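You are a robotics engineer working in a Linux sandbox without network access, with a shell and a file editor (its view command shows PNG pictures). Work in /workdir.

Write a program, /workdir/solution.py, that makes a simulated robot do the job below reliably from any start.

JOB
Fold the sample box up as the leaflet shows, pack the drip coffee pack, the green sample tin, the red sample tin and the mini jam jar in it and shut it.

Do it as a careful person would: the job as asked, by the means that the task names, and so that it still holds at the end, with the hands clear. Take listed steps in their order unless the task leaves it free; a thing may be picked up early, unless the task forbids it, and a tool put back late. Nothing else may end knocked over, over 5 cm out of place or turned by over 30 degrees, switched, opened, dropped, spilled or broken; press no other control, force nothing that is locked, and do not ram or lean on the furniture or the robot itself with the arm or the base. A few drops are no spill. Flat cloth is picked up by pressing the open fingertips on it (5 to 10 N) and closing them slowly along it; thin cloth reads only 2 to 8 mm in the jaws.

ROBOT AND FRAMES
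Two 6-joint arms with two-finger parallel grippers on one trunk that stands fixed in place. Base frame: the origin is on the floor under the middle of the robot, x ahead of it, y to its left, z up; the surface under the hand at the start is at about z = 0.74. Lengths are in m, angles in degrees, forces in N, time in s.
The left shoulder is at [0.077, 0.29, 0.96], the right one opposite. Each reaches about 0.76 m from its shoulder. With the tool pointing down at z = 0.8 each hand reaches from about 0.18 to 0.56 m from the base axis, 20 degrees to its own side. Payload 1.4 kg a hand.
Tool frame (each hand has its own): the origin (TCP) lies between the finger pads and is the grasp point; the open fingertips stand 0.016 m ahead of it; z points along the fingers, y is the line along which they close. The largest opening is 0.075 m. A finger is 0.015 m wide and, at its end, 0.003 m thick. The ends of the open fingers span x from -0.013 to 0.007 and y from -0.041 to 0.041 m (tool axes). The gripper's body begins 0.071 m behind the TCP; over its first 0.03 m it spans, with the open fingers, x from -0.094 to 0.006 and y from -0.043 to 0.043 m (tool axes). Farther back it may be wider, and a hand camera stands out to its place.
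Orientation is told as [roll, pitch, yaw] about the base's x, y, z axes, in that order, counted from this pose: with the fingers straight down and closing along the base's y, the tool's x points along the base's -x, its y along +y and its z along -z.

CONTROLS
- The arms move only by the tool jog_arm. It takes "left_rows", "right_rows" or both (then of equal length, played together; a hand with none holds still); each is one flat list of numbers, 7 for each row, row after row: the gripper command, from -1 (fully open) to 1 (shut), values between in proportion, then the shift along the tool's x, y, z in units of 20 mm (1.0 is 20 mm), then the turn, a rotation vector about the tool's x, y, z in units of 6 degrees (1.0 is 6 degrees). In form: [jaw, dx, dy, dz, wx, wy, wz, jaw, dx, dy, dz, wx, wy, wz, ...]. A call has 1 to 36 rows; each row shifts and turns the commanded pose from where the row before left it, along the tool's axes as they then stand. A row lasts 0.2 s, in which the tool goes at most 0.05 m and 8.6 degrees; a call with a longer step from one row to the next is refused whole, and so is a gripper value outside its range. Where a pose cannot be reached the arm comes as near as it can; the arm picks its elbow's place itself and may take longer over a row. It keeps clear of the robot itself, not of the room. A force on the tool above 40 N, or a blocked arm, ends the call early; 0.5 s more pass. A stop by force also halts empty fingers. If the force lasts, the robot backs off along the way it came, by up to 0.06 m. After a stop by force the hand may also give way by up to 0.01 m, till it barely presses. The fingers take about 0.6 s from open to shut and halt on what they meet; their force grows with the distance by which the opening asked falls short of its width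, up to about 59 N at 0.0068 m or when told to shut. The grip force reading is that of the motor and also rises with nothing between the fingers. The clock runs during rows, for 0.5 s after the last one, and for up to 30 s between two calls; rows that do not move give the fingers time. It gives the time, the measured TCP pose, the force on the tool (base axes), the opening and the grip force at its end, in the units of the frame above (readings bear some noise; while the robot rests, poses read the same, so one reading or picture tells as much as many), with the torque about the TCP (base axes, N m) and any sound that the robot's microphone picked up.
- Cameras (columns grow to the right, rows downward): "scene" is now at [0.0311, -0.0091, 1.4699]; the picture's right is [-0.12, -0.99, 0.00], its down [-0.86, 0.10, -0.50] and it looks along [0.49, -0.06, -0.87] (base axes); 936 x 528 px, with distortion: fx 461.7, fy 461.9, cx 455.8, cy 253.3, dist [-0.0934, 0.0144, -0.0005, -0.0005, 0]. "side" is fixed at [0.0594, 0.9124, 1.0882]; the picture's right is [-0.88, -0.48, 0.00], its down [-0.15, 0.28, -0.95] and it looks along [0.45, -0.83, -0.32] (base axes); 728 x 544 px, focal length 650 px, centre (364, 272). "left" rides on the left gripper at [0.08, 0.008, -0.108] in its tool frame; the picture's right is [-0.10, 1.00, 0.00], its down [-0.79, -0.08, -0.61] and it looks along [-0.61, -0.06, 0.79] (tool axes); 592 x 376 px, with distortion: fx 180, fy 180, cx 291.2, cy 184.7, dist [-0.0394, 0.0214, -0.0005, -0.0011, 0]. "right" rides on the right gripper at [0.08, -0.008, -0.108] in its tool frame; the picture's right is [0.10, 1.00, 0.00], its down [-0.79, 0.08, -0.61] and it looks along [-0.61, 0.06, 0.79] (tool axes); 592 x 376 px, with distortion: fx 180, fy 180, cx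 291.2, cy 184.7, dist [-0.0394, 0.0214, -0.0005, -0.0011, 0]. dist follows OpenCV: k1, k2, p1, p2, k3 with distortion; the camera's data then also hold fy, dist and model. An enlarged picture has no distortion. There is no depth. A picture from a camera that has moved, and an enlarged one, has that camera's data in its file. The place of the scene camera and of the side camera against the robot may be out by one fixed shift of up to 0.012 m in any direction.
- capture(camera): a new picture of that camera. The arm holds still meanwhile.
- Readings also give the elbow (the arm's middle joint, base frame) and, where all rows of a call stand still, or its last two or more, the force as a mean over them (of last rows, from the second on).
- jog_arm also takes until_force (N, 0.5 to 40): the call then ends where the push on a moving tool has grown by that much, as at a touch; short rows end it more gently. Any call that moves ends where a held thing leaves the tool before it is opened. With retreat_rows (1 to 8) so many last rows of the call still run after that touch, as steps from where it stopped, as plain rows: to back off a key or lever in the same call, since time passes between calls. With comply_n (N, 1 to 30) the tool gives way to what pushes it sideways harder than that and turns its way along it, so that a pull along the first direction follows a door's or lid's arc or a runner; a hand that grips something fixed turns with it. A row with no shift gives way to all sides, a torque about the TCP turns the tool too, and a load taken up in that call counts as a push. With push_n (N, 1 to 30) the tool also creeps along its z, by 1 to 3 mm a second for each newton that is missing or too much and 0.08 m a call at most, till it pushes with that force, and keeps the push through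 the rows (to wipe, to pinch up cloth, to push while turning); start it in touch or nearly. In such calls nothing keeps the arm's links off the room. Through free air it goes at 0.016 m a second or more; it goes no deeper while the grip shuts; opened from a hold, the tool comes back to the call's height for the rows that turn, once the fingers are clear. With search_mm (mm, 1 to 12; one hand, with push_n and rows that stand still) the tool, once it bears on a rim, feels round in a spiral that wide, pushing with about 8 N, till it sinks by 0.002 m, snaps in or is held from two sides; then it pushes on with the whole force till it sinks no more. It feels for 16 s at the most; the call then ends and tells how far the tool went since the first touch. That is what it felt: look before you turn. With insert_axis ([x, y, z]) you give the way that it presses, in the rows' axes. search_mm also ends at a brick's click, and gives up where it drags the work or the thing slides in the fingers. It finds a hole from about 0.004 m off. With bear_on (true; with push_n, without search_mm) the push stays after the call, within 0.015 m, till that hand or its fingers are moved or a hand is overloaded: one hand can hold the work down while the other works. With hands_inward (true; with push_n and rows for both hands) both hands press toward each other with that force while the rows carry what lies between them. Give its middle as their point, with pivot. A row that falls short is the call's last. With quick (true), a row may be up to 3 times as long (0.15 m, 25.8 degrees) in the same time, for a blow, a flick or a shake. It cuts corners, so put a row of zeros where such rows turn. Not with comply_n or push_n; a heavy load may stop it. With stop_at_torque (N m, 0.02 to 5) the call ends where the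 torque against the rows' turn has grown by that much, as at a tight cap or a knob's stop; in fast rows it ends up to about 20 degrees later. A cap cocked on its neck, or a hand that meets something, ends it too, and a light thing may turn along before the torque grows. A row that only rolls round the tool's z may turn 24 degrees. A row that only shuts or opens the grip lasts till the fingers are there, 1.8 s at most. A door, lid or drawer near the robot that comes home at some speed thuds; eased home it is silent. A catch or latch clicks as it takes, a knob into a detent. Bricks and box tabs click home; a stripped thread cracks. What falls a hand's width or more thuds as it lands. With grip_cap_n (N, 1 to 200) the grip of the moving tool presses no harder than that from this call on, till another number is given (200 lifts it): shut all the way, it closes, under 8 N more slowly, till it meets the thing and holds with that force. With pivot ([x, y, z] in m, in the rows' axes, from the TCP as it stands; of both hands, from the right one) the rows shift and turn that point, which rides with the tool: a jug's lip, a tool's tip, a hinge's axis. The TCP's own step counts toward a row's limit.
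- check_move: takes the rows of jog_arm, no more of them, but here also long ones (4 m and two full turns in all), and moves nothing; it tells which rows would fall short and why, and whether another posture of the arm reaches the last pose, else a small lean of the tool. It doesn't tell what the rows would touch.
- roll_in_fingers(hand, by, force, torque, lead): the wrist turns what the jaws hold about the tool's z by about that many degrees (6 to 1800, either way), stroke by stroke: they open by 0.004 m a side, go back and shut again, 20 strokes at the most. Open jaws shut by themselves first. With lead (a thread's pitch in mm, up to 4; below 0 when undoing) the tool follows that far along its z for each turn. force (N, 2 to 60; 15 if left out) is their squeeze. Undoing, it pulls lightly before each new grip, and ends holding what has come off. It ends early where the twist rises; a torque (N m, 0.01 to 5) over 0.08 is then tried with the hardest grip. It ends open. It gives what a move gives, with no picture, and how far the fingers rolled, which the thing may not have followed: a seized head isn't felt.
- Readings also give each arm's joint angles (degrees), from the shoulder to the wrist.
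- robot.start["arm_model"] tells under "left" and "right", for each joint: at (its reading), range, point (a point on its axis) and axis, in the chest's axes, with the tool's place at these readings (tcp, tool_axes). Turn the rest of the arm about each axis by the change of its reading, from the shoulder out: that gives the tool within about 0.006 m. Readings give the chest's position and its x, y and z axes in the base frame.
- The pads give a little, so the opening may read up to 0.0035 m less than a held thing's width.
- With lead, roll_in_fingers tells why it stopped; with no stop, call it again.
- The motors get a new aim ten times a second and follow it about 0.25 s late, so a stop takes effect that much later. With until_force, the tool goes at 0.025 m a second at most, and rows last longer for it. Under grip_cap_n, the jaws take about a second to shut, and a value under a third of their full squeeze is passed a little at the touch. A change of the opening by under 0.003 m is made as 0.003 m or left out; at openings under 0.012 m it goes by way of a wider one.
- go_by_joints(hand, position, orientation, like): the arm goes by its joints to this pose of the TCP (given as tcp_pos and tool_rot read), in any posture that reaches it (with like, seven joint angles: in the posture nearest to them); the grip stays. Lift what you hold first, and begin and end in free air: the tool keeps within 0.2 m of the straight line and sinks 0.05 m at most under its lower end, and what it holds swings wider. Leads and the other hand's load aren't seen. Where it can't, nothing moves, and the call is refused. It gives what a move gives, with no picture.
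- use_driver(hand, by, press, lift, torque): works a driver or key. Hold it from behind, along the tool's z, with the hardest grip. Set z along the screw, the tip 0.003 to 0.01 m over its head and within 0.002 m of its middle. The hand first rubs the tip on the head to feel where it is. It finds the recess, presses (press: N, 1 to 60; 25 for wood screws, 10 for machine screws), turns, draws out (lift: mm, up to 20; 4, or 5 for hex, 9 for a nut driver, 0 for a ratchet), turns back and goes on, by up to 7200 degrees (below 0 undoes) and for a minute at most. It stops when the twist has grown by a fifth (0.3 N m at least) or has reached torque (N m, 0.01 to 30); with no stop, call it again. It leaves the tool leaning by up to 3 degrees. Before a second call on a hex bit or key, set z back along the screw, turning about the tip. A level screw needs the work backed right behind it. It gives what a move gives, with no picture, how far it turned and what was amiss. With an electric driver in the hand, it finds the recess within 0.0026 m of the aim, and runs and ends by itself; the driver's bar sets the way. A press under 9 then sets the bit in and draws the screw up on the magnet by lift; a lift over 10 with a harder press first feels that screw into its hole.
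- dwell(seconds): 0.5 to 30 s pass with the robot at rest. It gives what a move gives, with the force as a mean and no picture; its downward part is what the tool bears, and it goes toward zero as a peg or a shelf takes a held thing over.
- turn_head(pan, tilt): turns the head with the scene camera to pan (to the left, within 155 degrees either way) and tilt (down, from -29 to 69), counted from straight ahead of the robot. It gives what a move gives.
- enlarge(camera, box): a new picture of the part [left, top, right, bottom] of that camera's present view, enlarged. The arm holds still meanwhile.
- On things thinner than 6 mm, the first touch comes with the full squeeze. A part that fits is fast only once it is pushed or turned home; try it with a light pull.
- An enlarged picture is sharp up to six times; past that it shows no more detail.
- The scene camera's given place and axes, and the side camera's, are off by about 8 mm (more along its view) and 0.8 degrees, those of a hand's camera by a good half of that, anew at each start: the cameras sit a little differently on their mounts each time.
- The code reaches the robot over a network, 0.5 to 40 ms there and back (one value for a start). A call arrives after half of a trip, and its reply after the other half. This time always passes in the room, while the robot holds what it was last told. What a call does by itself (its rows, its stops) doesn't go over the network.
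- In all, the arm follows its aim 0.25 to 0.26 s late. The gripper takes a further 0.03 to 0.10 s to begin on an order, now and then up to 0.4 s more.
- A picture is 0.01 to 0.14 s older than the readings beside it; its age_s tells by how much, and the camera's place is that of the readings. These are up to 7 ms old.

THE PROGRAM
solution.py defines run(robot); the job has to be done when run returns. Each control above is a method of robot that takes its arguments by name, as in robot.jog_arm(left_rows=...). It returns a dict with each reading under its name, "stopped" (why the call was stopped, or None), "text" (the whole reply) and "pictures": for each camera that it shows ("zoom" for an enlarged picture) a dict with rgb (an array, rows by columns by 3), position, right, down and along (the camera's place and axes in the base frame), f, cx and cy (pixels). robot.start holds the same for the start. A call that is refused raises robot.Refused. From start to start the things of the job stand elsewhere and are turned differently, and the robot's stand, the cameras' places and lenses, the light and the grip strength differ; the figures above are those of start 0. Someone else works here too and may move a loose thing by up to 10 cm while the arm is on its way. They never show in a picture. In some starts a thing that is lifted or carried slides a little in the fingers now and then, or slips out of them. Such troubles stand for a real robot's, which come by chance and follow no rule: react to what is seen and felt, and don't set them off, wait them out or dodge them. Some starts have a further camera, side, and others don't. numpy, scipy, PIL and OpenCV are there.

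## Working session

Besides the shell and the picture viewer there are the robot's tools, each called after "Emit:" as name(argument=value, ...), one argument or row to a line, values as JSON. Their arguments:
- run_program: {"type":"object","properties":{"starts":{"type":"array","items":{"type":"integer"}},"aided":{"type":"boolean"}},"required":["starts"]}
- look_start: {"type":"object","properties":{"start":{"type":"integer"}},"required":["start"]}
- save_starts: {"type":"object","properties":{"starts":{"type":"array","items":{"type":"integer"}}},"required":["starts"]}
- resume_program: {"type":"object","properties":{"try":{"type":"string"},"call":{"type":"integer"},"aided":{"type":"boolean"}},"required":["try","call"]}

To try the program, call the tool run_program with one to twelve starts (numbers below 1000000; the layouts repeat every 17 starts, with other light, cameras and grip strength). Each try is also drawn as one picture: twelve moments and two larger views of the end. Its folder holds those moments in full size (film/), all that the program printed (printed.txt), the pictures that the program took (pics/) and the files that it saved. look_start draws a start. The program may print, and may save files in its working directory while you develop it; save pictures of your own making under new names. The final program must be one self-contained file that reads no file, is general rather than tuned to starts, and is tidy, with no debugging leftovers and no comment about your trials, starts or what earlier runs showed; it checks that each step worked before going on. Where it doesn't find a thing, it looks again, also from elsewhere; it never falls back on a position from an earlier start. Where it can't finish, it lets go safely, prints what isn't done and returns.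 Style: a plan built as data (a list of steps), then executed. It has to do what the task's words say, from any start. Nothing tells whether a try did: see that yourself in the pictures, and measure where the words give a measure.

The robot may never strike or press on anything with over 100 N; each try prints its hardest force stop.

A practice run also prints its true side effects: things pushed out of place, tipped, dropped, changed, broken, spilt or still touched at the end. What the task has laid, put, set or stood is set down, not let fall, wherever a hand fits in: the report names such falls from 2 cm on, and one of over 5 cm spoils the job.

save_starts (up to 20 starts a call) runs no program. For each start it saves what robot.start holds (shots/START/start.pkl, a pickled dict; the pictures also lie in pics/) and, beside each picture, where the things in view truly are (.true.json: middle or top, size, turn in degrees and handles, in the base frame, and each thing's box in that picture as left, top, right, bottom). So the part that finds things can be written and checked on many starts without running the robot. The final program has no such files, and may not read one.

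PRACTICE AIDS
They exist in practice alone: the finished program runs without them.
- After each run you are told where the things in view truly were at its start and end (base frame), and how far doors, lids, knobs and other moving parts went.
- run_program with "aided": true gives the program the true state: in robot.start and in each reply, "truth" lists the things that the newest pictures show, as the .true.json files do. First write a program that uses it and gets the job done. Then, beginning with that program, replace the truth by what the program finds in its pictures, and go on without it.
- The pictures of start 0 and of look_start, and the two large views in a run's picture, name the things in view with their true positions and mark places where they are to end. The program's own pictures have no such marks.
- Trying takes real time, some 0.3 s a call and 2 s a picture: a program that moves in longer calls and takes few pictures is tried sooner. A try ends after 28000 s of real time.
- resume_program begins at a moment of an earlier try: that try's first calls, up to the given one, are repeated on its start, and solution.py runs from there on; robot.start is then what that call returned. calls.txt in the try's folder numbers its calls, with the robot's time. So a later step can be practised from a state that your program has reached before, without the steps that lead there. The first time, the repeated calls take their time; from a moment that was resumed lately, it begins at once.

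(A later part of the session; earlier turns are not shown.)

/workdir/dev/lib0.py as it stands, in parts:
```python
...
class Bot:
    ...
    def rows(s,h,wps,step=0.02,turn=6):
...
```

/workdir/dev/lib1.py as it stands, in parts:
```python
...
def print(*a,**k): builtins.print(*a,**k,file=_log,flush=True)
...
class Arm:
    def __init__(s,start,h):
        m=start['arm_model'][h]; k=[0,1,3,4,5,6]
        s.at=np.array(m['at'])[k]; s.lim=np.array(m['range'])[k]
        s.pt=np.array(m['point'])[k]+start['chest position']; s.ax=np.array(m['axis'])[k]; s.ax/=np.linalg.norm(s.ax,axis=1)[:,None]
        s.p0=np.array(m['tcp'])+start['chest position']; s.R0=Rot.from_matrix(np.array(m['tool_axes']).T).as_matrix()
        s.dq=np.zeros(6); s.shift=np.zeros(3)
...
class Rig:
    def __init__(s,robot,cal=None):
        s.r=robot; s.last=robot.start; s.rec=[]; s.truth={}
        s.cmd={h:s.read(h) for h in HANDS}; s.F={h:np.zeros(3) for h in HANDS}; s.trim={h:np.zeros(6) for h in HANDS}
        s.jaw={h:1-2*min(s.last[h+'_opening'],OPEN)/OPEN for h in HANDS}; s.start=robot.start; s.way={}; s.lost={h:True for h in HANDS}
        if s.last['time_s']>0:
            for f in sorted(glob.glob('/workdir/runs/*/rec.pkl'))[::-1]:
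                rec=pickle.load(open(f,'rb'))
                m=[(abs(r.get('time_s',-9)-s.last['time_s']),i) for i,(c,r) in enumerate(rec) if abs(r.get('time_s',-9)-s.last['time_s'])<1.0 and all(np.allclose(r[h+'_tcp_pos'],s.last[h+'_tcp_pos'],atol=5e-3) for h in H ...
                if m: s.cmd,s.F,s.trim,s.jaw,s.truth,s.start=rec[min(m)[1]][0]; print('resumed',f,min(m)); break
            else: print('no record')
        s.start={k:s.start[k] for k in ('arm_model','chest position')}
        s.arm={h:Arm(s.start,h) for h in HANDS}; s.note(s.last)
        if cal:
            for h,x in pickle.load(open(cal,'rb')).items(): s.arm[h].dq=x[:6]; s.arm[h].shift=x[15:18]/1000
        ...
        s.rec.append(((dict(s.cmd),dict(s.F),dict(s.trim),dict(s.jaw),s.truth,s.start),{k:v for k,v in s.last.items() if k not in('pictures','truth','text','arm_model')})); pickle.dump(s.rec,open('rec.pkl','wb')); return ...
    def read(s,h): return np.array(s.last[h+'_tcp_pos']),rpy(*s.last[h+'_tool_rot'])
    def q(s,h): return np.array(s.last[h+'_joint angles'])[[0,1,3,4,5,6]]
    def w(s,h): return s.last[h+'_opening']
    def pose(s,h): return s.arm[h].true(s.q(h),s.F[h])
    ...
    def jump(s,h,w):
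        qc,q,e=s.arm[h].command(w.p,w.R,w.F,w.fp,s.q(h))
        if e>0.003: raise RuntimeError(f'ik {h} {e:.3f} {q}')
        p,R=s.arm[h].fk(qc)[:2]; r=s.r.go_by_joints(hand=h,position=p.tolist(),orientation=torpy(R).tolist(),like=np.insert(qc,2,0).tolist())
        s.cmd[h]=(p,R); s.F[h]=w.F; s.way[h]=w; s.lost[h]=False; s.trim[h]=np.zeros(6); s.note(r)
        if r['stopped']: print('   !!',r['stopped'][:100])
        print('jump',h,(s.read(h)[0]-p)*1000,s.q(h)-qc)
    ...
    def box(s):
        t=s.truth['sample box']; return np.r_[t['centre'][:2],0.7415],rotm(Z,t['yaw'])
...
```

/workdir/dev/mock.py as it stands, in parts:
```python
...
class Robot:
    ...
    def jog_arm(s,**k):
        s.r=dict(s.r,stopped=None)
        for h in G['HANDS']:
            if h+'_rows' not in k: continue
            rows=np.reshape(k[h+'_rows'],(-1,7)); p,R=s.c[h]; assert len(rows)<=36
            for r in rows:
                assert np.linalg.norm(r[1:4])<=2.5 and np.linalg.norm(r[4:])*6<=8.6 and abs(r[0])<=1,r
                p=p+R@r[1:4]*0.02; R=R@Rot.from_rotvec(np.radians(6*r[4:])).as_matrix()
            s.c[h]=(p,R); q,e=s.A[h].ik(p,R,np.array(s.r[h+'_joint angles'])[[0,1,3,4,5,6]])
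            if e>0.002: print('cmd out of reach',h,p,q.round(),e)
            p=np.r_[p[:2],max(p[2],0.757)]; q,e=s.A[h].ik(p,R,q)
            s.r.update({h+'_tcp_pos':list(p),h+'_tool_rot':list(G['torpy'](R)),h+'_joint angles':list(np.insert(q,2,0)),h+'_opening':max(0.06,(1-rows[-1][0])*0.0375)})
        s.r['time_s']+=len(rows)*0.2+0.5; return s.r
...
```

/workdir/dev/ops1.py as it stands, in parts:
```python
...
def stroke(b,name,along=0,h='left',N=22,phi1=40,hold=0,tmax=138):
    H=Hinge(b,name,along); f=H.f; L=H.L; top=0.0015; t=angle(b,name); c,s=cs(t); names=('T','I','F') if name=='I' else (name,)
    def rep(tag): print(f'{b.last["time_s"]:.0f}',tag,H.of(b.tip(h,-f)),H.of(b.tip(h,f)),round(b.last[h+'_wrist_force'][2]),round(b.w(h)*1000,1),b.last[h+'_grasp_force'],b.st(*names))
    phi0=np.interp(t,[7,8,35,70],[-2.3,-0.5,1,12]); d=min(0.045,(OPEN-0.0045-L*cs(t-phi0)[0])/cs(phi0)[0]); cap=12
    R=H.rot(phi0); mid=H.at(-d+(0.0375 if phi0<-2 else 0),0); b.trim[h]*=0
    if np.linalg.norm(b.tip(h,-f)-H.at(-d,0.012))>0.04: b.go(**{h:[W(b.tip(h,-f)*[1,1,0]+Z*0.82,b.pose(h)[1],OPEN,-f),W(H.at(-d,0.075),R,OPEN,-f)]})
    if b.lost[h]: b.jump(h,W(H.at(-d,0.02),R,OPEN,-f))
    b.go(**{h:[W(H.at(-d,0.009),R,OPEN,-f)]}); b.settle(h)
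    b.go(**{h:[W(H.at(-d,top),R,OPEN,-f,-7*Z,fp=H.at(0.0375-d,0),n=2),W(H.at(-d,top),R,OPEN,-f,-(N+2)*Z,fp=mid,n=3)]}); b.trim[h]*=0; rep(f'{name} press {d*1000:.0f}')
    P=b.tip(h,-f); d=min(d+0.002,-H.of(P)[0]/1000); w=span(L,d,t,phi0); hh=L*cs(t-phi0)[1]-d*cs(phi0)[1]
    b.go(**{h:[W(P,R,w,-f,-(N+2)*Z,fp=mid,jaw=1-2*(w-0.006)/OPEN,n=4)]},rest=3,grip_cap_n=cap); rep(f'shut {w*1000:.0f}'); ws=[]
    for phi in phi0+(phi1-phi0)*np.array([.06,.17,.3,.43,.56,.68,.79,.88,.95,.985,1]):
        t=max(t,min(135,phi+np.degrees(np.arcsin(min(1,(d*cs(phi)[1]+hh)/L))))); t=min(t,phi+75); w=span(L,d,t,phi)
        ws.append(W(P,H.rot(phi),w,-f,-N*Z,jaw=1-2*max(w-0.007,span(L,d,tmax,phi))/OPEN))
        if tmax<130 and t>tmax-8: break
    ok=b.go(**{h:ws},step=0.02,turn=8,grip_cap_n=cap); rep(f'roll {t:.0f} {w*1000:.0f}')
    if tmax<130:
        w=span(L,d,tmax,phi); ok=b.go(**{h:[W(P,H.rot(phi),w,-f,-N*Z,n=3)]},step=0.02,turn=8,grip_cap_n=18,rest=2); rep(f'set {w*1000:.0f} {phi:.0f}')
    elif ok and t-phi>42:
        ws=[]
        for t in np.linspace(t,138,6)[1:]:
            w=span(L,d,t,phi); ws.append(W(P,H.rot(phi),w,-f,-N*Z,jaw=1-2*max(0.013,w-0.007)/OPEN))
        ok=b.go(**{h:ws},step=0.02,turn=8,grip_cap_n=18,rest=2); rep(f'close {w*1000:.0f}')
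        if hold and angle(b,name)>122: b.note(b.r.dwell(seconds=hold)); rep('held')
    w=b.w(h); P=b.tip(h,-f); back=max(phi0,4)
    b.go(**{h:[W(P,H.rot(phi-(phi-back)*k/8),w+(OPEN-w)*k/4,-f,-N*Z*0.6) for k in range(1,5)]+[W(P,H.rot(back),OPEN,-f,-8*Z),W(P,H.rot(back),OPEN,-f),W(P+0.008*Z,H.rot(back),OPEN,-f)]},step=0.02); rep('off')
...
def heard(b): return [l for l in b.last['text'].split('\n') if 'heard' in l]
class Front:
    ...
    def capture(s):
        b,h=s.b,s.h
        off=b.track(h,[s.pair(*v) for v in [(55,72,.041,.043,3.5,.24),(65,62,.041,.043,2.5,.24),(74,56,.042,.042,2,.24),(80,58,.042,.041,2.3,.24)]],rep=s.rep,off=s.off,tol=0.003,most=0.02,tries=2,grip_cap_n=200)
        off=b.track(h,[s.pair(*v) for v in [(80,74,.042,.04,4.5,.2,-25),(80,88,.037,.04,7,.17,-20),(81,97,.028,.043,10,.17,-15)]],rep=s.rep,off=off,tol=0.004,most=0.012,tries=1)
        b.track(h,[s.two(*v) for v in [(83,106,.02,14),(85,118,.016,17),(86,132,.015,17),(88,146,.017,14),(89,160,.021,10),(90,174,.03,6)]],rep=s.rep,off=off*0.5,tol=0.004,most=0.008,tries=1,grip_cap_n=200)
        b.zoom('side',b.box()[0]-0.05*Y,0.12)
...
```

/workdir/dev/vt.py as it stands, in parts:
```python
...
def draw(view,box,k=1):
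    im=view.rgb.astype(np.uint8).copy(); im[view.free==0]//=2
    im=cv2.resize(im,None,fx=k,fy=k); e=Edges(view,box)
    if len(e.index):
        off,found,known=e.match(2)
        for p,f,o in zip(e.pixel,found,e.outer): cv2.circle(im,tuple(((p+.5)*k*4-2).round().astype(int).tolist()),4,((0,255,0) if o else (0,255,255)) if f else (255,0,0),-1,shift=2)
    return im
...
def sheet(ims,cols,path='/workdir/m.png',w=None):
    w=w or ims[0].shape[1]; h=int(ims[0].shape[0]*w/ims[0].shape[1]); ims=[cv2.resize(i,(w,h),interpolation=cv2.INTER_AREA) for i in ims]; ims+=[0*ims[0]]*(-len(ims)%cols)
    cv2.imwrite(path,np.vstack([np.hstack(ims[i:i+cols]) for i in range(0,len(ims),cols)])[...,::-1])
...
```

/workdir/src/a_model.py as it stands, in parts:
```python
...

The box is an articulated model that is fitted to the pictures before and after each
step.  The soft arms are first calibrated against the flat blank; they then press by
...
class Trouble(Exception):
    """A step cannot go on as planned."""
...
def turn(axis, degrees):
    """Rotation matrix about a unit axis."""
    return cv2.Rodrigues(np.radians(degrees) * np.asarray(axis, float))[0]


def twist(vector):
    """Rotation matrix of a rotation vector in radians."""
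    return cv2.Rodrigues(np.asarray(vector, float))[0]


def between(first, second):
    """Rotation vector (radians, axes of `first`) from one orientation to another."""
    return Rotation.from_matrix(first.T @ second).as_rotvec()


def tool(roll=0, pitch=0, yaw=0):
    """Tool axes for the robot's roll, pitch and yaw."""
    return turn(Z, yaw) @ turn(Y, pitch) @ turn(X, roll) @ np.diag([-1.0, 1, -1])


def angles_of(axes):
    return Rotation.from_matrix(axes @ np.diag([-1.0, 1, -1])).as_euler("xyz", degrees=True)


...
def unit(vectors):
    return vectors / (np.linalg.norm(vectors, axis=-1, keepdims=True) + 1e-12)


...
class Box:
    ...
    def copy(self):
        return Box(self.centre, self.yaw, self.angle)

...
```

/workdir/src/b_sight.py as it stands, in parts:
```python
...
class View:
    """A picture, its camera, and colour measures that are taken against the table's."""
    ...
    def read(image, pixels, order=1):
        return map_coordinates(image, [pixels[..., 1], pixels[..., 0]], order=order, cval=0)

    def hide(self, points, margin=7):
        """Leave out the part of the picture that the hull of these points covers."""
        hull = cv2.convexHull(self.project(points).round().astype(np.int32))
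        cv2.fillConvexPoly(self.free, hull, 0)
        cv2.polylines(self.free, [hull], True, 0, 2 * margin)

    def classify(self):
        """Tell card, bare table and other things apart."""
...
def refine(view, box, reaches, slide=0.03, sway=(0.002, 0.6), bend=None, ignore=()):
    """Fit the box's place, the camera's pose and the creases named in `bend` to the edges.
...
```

View /workdir/m.png

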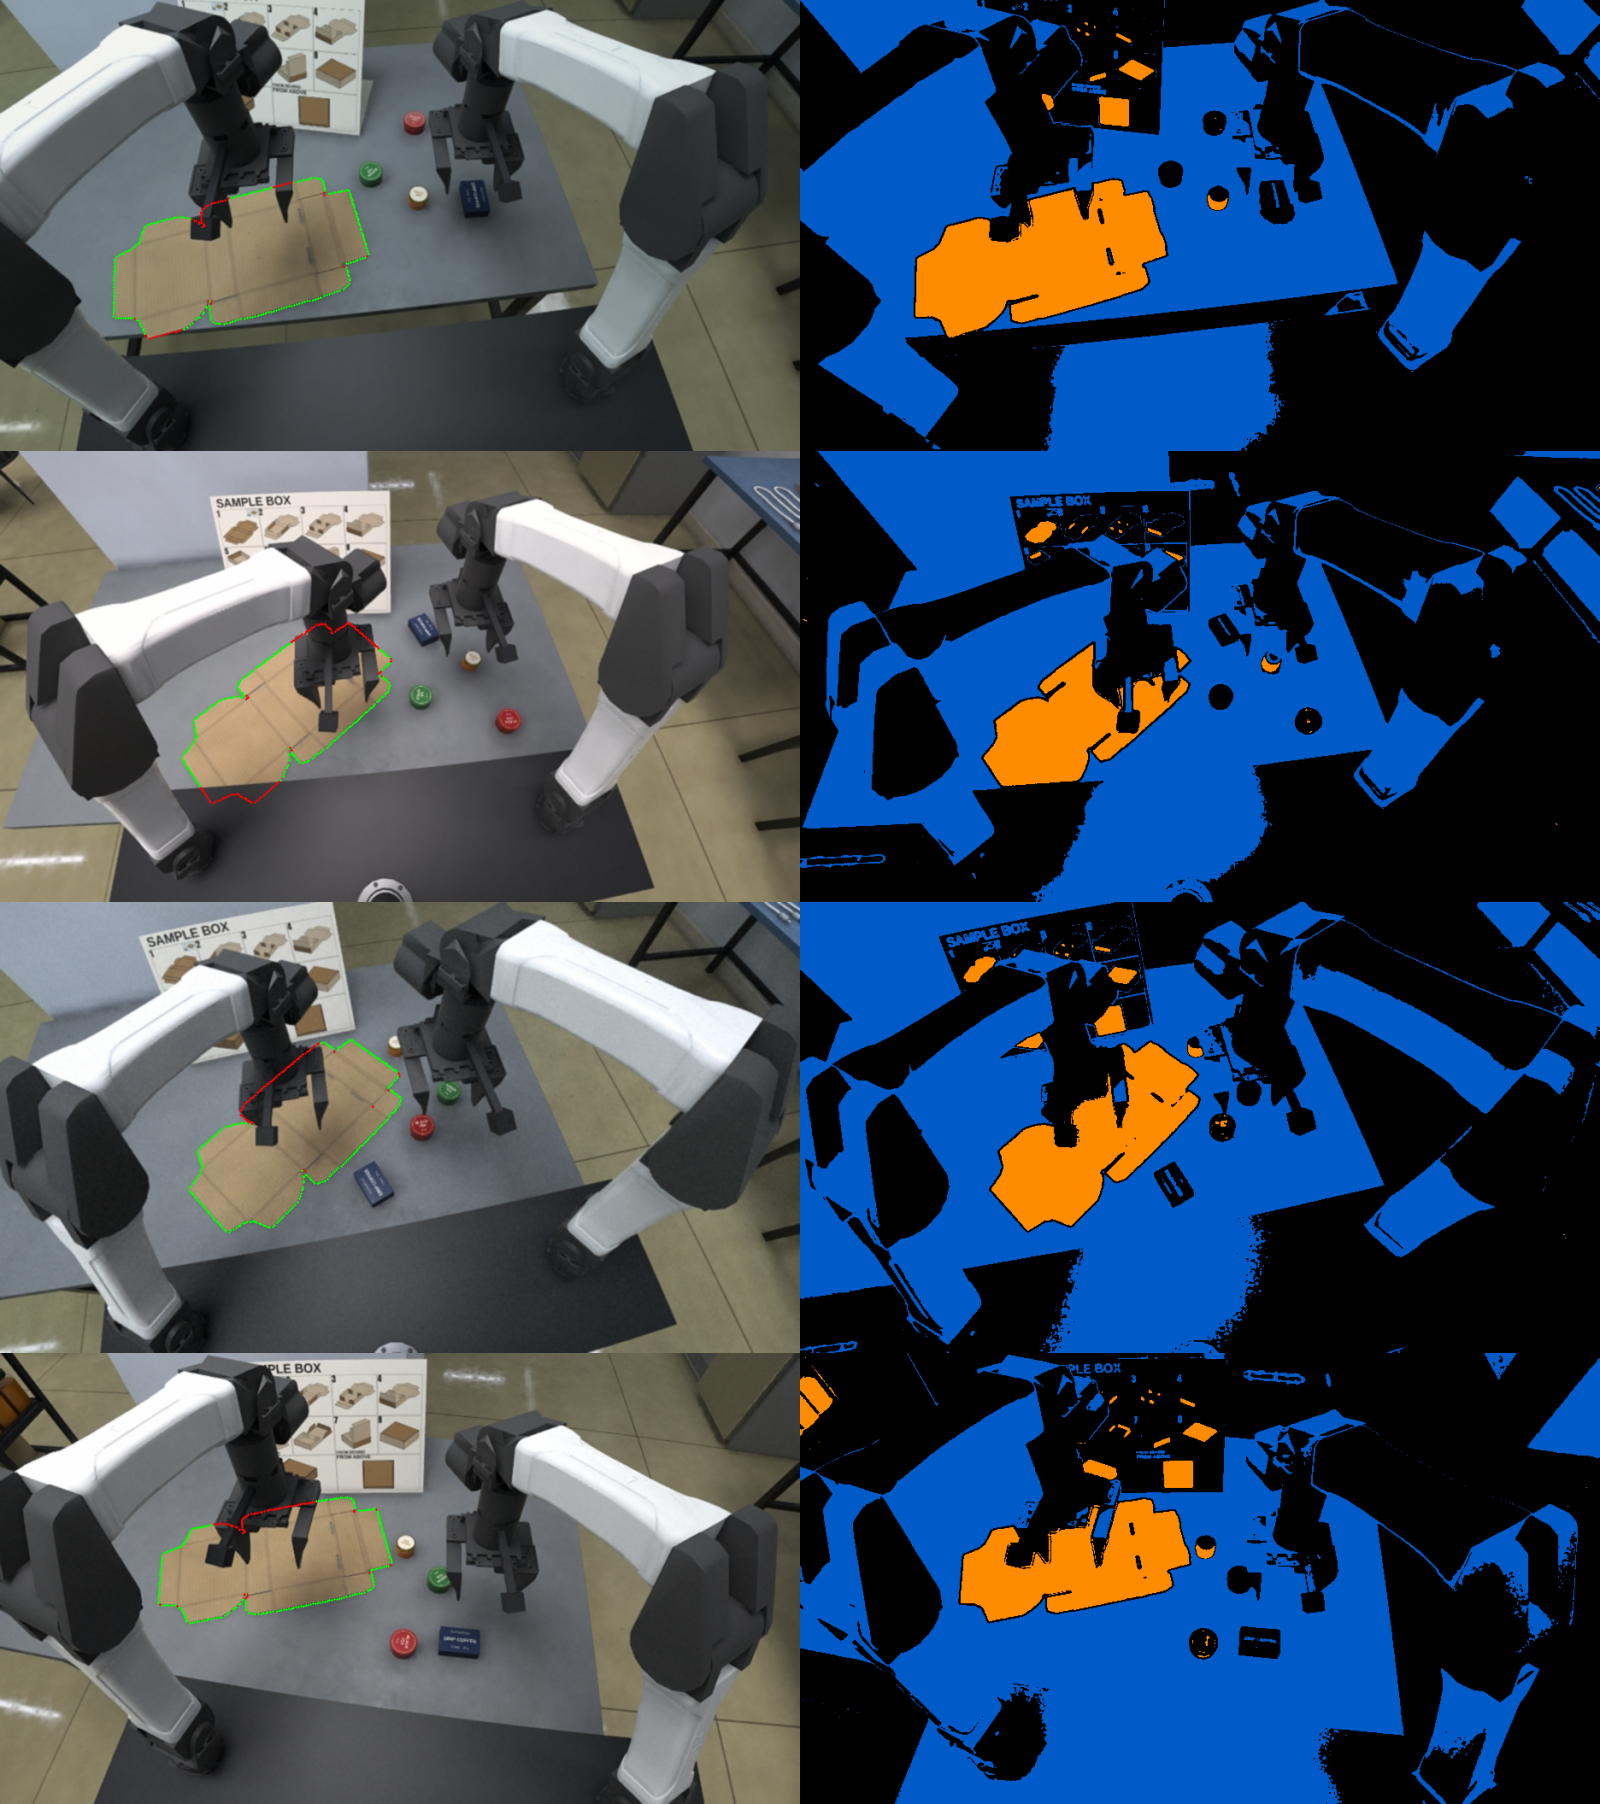

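```bash
cd /workdir; cat > src/c_hand.py <<'E'

# --------------------------------------------------------------------------- the arms

JOINTS = [0, 1, 3, 4, 5, 6]                             # the third reading is a dummy
STIFFNESS = np.array([80, 80, 80, 10, 10, 10.0])        # of the joint servos, N m / rad
FLEX = np.array([0.03, 0.03, 0.03, 0.55, 0.55, 0.55])   # unseen by the encoders, degrees / N m
MASSES = np.array([1.47, 0.98, 0.47, 0.4, 0.75])        # links and gripper, kg
NONE = np.zeros(3)


@dataclass
class Aim:
    """Where a fingertip is to be and what it is to exert there.

    `finger` is -1 or 1 for the finger on that side of the tool's y, 0 for between them.
    `squeeze` asks the jaws for that much less than `width`."""
    tip: np.ndarray
    axes: np.ndarray
    width: float = OPEN
    finger: int = 0
    force: np.ndarray = field(default_factory=NONE.copy)
    torque: np.ndarray = field(default_factory=NONE.copy)
    squeeze: float = 0.0
    rows: int = 1

    @property
    def tcp(self):
        return self.tip - self.axes @ [0, self.finger * self.width / 2, TIP]

    @property
    def jaw(self):
        return float(np.clip(1 - 2 * (self.width - self.squeeze) / OPEN, -1, 1))


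class Arm:
    """Kinematics of one arm, with the errors that calibration finds."""

    def __init__(self, start, name):
        model = start["arm_model"][name]
        self.home, self.range = np.array(model["at"])[JOINTS], np.array(model["range"])[JOINTS]
        self.points = np.array(model["point"])[JOINTS] + start["chest position"]
        self.spindles = unit(np.array(model["axis"])[JOINTS])
        self.tcp = np.array(model["tcp"]) + start["chest position"]
        self.tool = Rotation.from_matrix(np.array(model["tool_axes"]).T).as_matrix()
        self.offsets, self.shift = np.zeros(6), np.zeros(3)

    def forward(self, joints):
        """TCP, tool axes, and a point on and the direction of each joint's axis."""
        axes, shift, points, spindles = np.eye(3), np.zeros(3), [], []
        for point, spindle, angle in zip(self.points, self.spindles, joints - self.home):
            points.append(axes @ point + shift)
            spindles.append(axes @ spindle)
            rotation = turn(spindle, angle)
            axes, shift = axes @ rotation, shift + axes @ (point - rotation @ point)
        return axes @ self.tcp + shift, axes @ self.tool, np.array(points), np.array(spindles)

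    def inverse(self, tcp, axes, joints):
        """Joint angles near the given ones for a pose, and by how far they miss it."""
        for _ in range(60):
            place, now, points, spindles = self.forward(joints)
            error = np.r_[tcp - place, 0.2 * now @ between(now, axes)]
            if np.linalg.norm(error) < 5e-5:
                break
            jacobian = np.r_[np.cross(spindles, place - points).T, 0.2 * spindles.T]
            step = np.degrees(np.linalg.solve(jacobian.T @ jacobian + 2e-5 * np.eye(6), jacobian.T @ error))
            joints = np.clip(joints + step * min(1, 25 / np.abs(step).max()), *self.range.T)
        return joints, np.linalg.norm(error)

    def loads(self, joints, aim=None):
        """Torques on the joints from the arm's weight, and those that an aim's push needs."""
        tcp, axes, points, spindles = self.forward(joints)
        centres = np.array([(points[1] + points[2]) / 2, (points[2] + points[3]) / 2, points[4], points[5],
                            tcp + axes @ [-0.03, 0, -0.09]])
        beyond = np.arange(5) >= np.arange(6)[:, None] - 1
        weight = -9.81 * (np.cross(spindles[:, None], centres - points[:, None])[..., 2] * beyond) @ MASSES
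        if aim is None:
            return weight, np.zeros(6)
        contact = tcp + axes @ [0, aim.finger * aim.width / 2, TIP]
        return weight, np.cross(spindles, contact - points) @ aim.force + spindles @ aim.torque

    def command(self, aim, joints):
        """Joint command for an aim, the true joint angles there, and the miss."""
        joints, miss = self.inverse(aim.tcp - self.shift, aim.axes, joints)
        weight, push = self.loads(joints, aim)
        return joints - self.offsets - FLEX * (weight - push) + np.degrees(push / STIFFNESS), joints, miss

    def true_pose(self, joints, aim=None):
        weight, push = self.loads(joints, aim)
        tcp, axes, _, _ = self.forward(joints + self.offsets + FLEX * (weight - push))
        return tcp + self.shift, axes


class Hand:
    """Moves one arm by aims and takes its camera's pictures."""

    def __init__(self, link, name):
        self.link, self.name = link, name
        self.arm = Arm(link.state, name)
        self.mount = np.zeros(6)
        self.table = None
        self.aim = None
        self.trim = np.zeros(6)
        self.target = self.reading
        self.adrift = True

    @property
    def reading(self):
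        return np.array(self.link.state[self.name + "_tcp_pos"]), tool(*self.link.state[self.name + "_tool_rot"])

    @property
    def joints(self):
        return np.array(self.link.state[self.name + "_joint angles"])[JOINTS]

    @property
    def width(self):
        return min(self.link.state[self.name + "_opening"], OPEN)

    @property
    def axes(self):
        return self.arm.true_pose(self.joints, self.aim)[1]

    def tip(self, finger=0):
        tcp, axes = self.arm.true_pose(self.joints, self.aim)
        return tcp + axes @ [0, finger * self.width / 2, TIP]

    def here(self, **changes):
        """An aim at the present pose."""
        return replace(Aim(self.tip(), self.axes, self.width), **changes)

    def solve(self, aim, joints=None):
        """Joint command and true joint angles for an aim, or None where it is out of reach."""
        for seed in (self.joints if joints is None else joints, np.array([0, 60, 60, 40, 90, 0.0])):
            command, found, miss = self.arm.command(aim, seed)
            if miss < 0.003:
                return command, found
        return None

    def move(self, *aims, step=0.03, swing=7, rest=1, grip=None):
        """Go through the aims in straight lines; tells whether the arm ran to the end."""
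        rows, joints, (tcp, axes) = [], self.joints, self.target
        for aim in aims:
            solved = self.solve(aim, joints)
            if solved is None:
                raise Trouble(f"the {self.name} hand cannot reach {aim.tip.round(3)}")
            joints = solved[1]
            goal, goal_axes, _, _ = self.arm.forward(solved[0] + self.trim)
            spin = between(axes, goal_axes)
            count = max(aim.rows, int(np.ceil(max(np.linalg.norm(goal - tcp) / step,
                                                  np.degrees(np.linalg.norm(spin)) / swing))))
            for _ in range(count):
                rows.append([aim.jaw, *(axes.T @ (goal - tcp) / count / 0.02), *(np.degrees(spin) / count / 6)])
                axes = axes @ twist(spin / count)
            tcp = goal
        rows += [[aims[-1].jaw] + [0] * 6] * rest
        self.aim, self.target = aims[-1], (tcp, axes)
        options = {} if grip is None else {"grip_cap_n": grip}
        for first in range(0, len(rows), 36):
            flat = [float(value) for row in rows[first:first + 36] for value in row]
            reply = self.link.call("jog_arm", **{self.name + "_rows": flat}, **options)
            if reply["stopped"] or any("out of reach" in key for key in reply):
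                self.aim, self.target, self.adrift = replace(self.aim, force=NONE, torque=NONE), self.reading, True
                self.trim = np.zeros(6)
                return False
        return True

    def insist(self, *aims, **options):
        """Move, and after a stop go on to the last aim."""
        return self.move(*aims, **options) or self.move(aims[-1], **options)

    def swing_to(self, aim):
        """Go by the joints through free air; the grip stays."""
        solved = self.solve(aim)
        if solved is None:
            raise Trouble(f"the {self.name} hand cannot reach {aim.tip.round(3)}")
        tcp, axes, _, _ = self.arm.forward(solved[0])
        self.trim = np.zeros(6)
        try:
            reply = self.link.call("go_by_joints", hand=self.name, position=tcp.tolist(),
                                   orientation=angles_of(axes).tolist(), like=np.insert(solved[0], 2, 0).tolist())
        except self.link.robot.Refused:
            self.insist(aim)
            return
        self.aim, self.adrift = aim, bool(reply["stopped"])
        self.target = self.reading if self.adrift else (tcp, axes)

    def rise(self, height):
        """Go straight up, if the fingertips are lower than this above the table."""
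        self.trim = np.zeros(6)
        lack = TABLE + height - min(self.tip(-1)[2], self.tip(1)[2])
        for share in (1, 0.8, 0.6):
            aim = self.here(tip=self.tip() + share * lack * Z)
            if lack > 0.006 and self.solve(aim):
                self.insist(aim, rest=0)
                return

    def travel(self, aim, height=0.085):
        """Go to an aim in free air, over the box."""
        if np.linalg.norm((aim.tip - self.tip(aim.finger))[:2]) > 0.03 or \
                np.linalg.norm(between(self.axes, aim.axes)) > 0.5:
            self.rise(height)
            self.swing_to(replace(aim, tip=np.r_[aim.tip[:2], max(aim.tip[2], TABLE + height)]))
        elif self.adrift:
            self.swing_to(self.here())
        self.trim = np.zeros(6)
        self.insist(aim)

    def settle(self, tolerance=0.002):
        """Trim the joint command until the arm stands at its aim in spite of friction."""
        for _ in range(3):
            if np.linalg.norm(self.arm.true_pose(self.joints, self.aim)[0] - self.aim.tcp) < tolerance:
                break
            self.trim = self.trim + 0.7 * (self.solve(self.aim)[0] - self.joints)
            self.move(replace(self.aim, rows=1))

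    def camera_pose(self, joints, mounted, aim=None):
        """True place and axes of the camera, from its nominal pose in the tool frame."""
        tcp, axes = self.arm.true_pose(joints, aim)
        return tcp + axes @ (mounted[0] + self.mount[:3]), axes @ twist(self.mount[3:]) @ mounted[1]

    def look(self):
        """A picture of the hand's camera, with the gripper left out."""
        view = View(self.link.picture(self.name), self.table)
        tcp, axes = self.reading
        for s in (-1, 1):
            finger = [(x, s * (self.width / 2 + y), z) for x, y, z in
                      [(0.007, 0, 0.016), (-0.013, 0, 0.016), (0.007, 0.003, 0.016), (0.007, 0.016, -0.025),
                       (0.007, 0.021, -0.052), (0.007, 0, -0.06), (-0.06, 0, -0.035), (-0.08, 0, -0.07)]]
            view.hide(tcp + np.array(finger) @ axes.T)
        body = [(x, s * y, z) for s in (-1, 1) for x, y, z in
                [(0.007, 0.045, -0.056), (0.012, 0.046, -0.088), (0.02, 0.035, -0.13)]]
        view.hide(tcp + np.array(body) @ axes.T)
        view.joints, view.mounted = self.joints, (axes.T @ (view.eye - tcp), axes.T @ view.axes)
        view.eye, view.axes = self.camera_pose(view.joints, view.mounted, self.aim)
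        self.table = view.classify().table
        return view

    def calibrate(self, views):
        """Find the joint offsets, the base's shift and the camera's mount from fitted views."""
        spread = np.r_[[3.0] * 6, 0.015, 0.015, 0.005, [0.005] * 3, [0.01] * 3]

        def misfit(values):
            self.arm.offsets, self.arm.shift, self.mount = np.split(values * spread, [6, 9])
            errors = []
            for view in views:
                eye, axes = self.camera_pose(view.joints, view.mounted)
                tip = view.mounted[1].T @ (TIP * Z - view.mounted[0])
                errors += [(view.eye + view.axes @ tip - eye - axes @ tip) / 0.001, between(axes, view.axes) / 0.005]
            return np.r_[np.ravel(errors), values]

        start = np.r_[self.arm.offsets, self.arm.shift, self.mount] / spread
        errors = misfit(least_squares(misfit, start, loss="soft_l1").x)[:-len(spread)]
        return 0.001 * np.linalg.norm(errors.reshape(-1, 2, 3)[:, 0], axis=1)


class Link:
    """The robot's newest readings, and the clicks that it has heard."""

    def __init__(self, robot):
        self.robot, self.state, self.clicks = robot, dict(robot.start), 0

    def call(self, control, **arguments):
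        reply = getattr(self.robot, control)(**arguments)
        self.state.update(reply)
        self.clicks += sum(line.count("click") for line in reply["text"].split("\n") if line.startswith("heard"))
        return reply

    def picture(self, camera):
        return self.robot.capture(camera=camera)["pictures"][camera]

    def wait(self, seconds):
        self.call("dwell", seconds=seconds)

E
cat >> dev/vt.py <<'E'
exec(open('/workdir/src/c_hand.py').read())
SH={'left side':'left wall','right side':'right wall','lid flap':'flap','left lid wing':'left wing','right lid wing':'right wing'}
def truth_box(truth):
    t=truth['sample box']; b=Box(t['centre'],t['yaw'])
    for k,v in truth.items():
        if 'now' in v: b.angle[SH.get(k,k)]=v['now']
    return b
def load(path):
    c=json.load(open(path[:-4]+'.json')); c['rgb']=cv2.imread(path)[...,::-1].copy(); return c
E
cat > /tmp/t2.py <<'E'
exec(open('/workdir/dev/vt.py').read())
st=pickle.load(open('/workdir/shots/12/start.pkl','rb')); cal=pickle.load(open('/workdir/runs/021_start12/cal.pkl','rb'))
ims=[]
for f in '056_start12/pics/149_left 059_start12/pics/159_left 067_start12/pics/223_right 070_start12/pics/245_left 071_start12/pics/339_left 083_start12/pics/237_left 084_start12/pics/364_left 084_start12/pics/420_right 086_start12/pics/466_right'.split():
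    h=f.split('_')[-1]; pic=load(f'/workdir/runs/{f}.png'); rec=pickle.load(open(f'/workdir/runs/{f[:11]}/rec.pkl','rb'))
    d=lambda r:np.linalg.norm(np.array(r[h+'_tcp_pos'])+tool(*r[h+'_tool_rot'])@[0.08,0.008*(1 if h=='left' else -1),-0.108]-pic['position'])
    s,r=min(rec[::-1],key=lambda x:round(d(x[1]),4))
    class R: start={**st,**r}
    L=Link(R); L.picture=lambda c:pic; H=Hand(L,h); x=cal[h]; H.arm.offsets=x[:6]; H.arm.shift=x[15:18]/1000; H.mount=np.r_[x[6:9]/1000,np.radians(x[9:12])]
    v=H.look(); T=truth_box(s[4]); b=T.copy(); t0=time.time()
    q=refine(v,b,(10,5,3,2,2),bend={n:5 for n in NAMES[1:] if T.angle[n]>3})
    print(f[:3],h,round(d(r)*1000,1),(H.arm.forward(H.joints)[0]-H.reading[0])*1000,v.table,round(q[0],2),q[1],(b.centre-T.centre)[:2]*1000,round(b.yaw-T.yaw,1),{n:(round(T.angle[n]),round(b.angle[n]-T.angle[n])) for n in NAMES if T.angle[n]>3},round(time.time()-t0,2))
    ims+=[draw(v,b,2)]
sheet(ims,3,w=660)
E
python3 /tmp/t2.py
```

```text
056 left 0.6 [0.1 0.4 0.1] [111.8 117.2 125.5] 0.92 76 [0.2 0.8] 0.4 {'right wall': (76, -1), 'right back ear': (65, -3), 'right front ear': (61, 0), 'left wall': (76, 0), 'left back ear': (66, -1), 'left front ear': (61, 0)} 0.02
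059 left 0.7 [-0.2  0.2 -0.1] [110.4 115.5 122.9] 0.89 140 [1.6 2.9] 0.3 {'right wall': (79, 1), 'right back ear': (60, 0), 'right front ear': (61, -1), 'left wall': (78, -2), 'left back ear': (67, 1), 'left front ear': (64, 2)} 0.02
067 right 0.3 [-0.3 -0.4 -0.1] [136.7 150.  167.4] 0.91 80 [2.1 4.3] 0.2 {'front wall': (88, 0), 'wall top': (69, 0), 'inner wall': (89, 0), 'right wall': (88, -1), 'right back ear': (60, 1), 'right front ear': (90, 0), 'left wall': (88, 0), 'left back ear': (66, -1), 'left front ear': (90, 0)} 0.02
070 left 0.6 [ 0.2 -0.1  0.2] [108.9 114.4 122.4] 0.9 170 [-8.6  0.6] -0.9 {'front wall': (90, -1), 'wall top': (80, -7), 'inner wall': (100, -5), 'right wall': (89, -4), 'right back ear': (60, 0), 'right front ear': (90, 0), 'left wall': (89, 3), 'left back ear': (66, 0), 'left front ear': (90, 0)} 0.03
071 left 1.1 [-0.1  0.  -0.2] [111.5 116.5 124.1] 0.83 112 [0.3 3.2] 0.1 {'front wall': (90, -6), 'wall top': (80, -3), 'inner wall': (100, 0), 'flap': (89, 0), 'right wall': (89, -2), 'right wing': (83, -1), 'right back ear': (60, 2), 'right front ear': (90, 0), 'left wall': (89, -2), 'left back ear': (66, -2), 'left front ear': (90, 0)} 0.03
083 left 0.1 [0.4 0.1 0.6] [105.2 110.8 118.8] 0.5 120 [ 19.5 -36. ] -0.9 {'front wall': (90, -1), 'wall top': (80, -1), 'inner wall': (100, 0), 'right wall': (89, -1), 'right back ear': (60, 0), 'right front ear': (90, 0), 'left wall': (89, -3), 'left back ear': (66, 0), 'left front ear': (90, 0)} 0.03
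084 left 0.5 [-0.4 -0.3  0.1] [112.6 117.6 125. ] 0.97 114 [-1.4  0.1] 0.0 {'front wall': (90, 0), 'wall top': (80, 0), 'inner wall': (100, 0), 'flap': (46, 0), 'right wall': (89, -2), 'right wing': (72, -3), 'right back ear': (60, -3), 'right front ear': (90, 0), 'left wall': (89, -1), 'left wing': (86, -1), 'left back ear': (95, 0), 'left front ear': (90, 0)} 0.03
084 right 0.6 [-0.  -0.   0.2] [115.1 126.3 140.4] 0.98 84 [1.5 1. ] 0.0 {'front wall': (90, -1), 'wall top': (80, 0), 'inner wall': (100, 0), 'flap': (45, 0), 'right wall': (89, -2), 'right wing': (72, 0), 'right back ear': (94, 1), 'right front ear': (90, 0), 'left wall': (89, -2), 'left wing': (86, 0), 'left back ear': (92, 0), 'left front ear': (90, 0)} 0.03
086 right 0.5 [-0.   0.2  0.3] [127.2 139.7 155.5] 0.32 51 [  3.6 -15.9] 0.5 {'front wall': (90, -1), 'wall top': (80, 0), 'inner wall': (99, 0), 'back wall': (91, 4), 'lid': (33, 3), 'right wall': (89, 0), 'right wing': (72, 0), 'right back ear': (96, 0), 'right front ear': (90, 0), 'left wall': (89, 0), 'left wing': (86, 0), 'left back ear': (96, 0), 'left front ear': (90, 0)} 0.03
```

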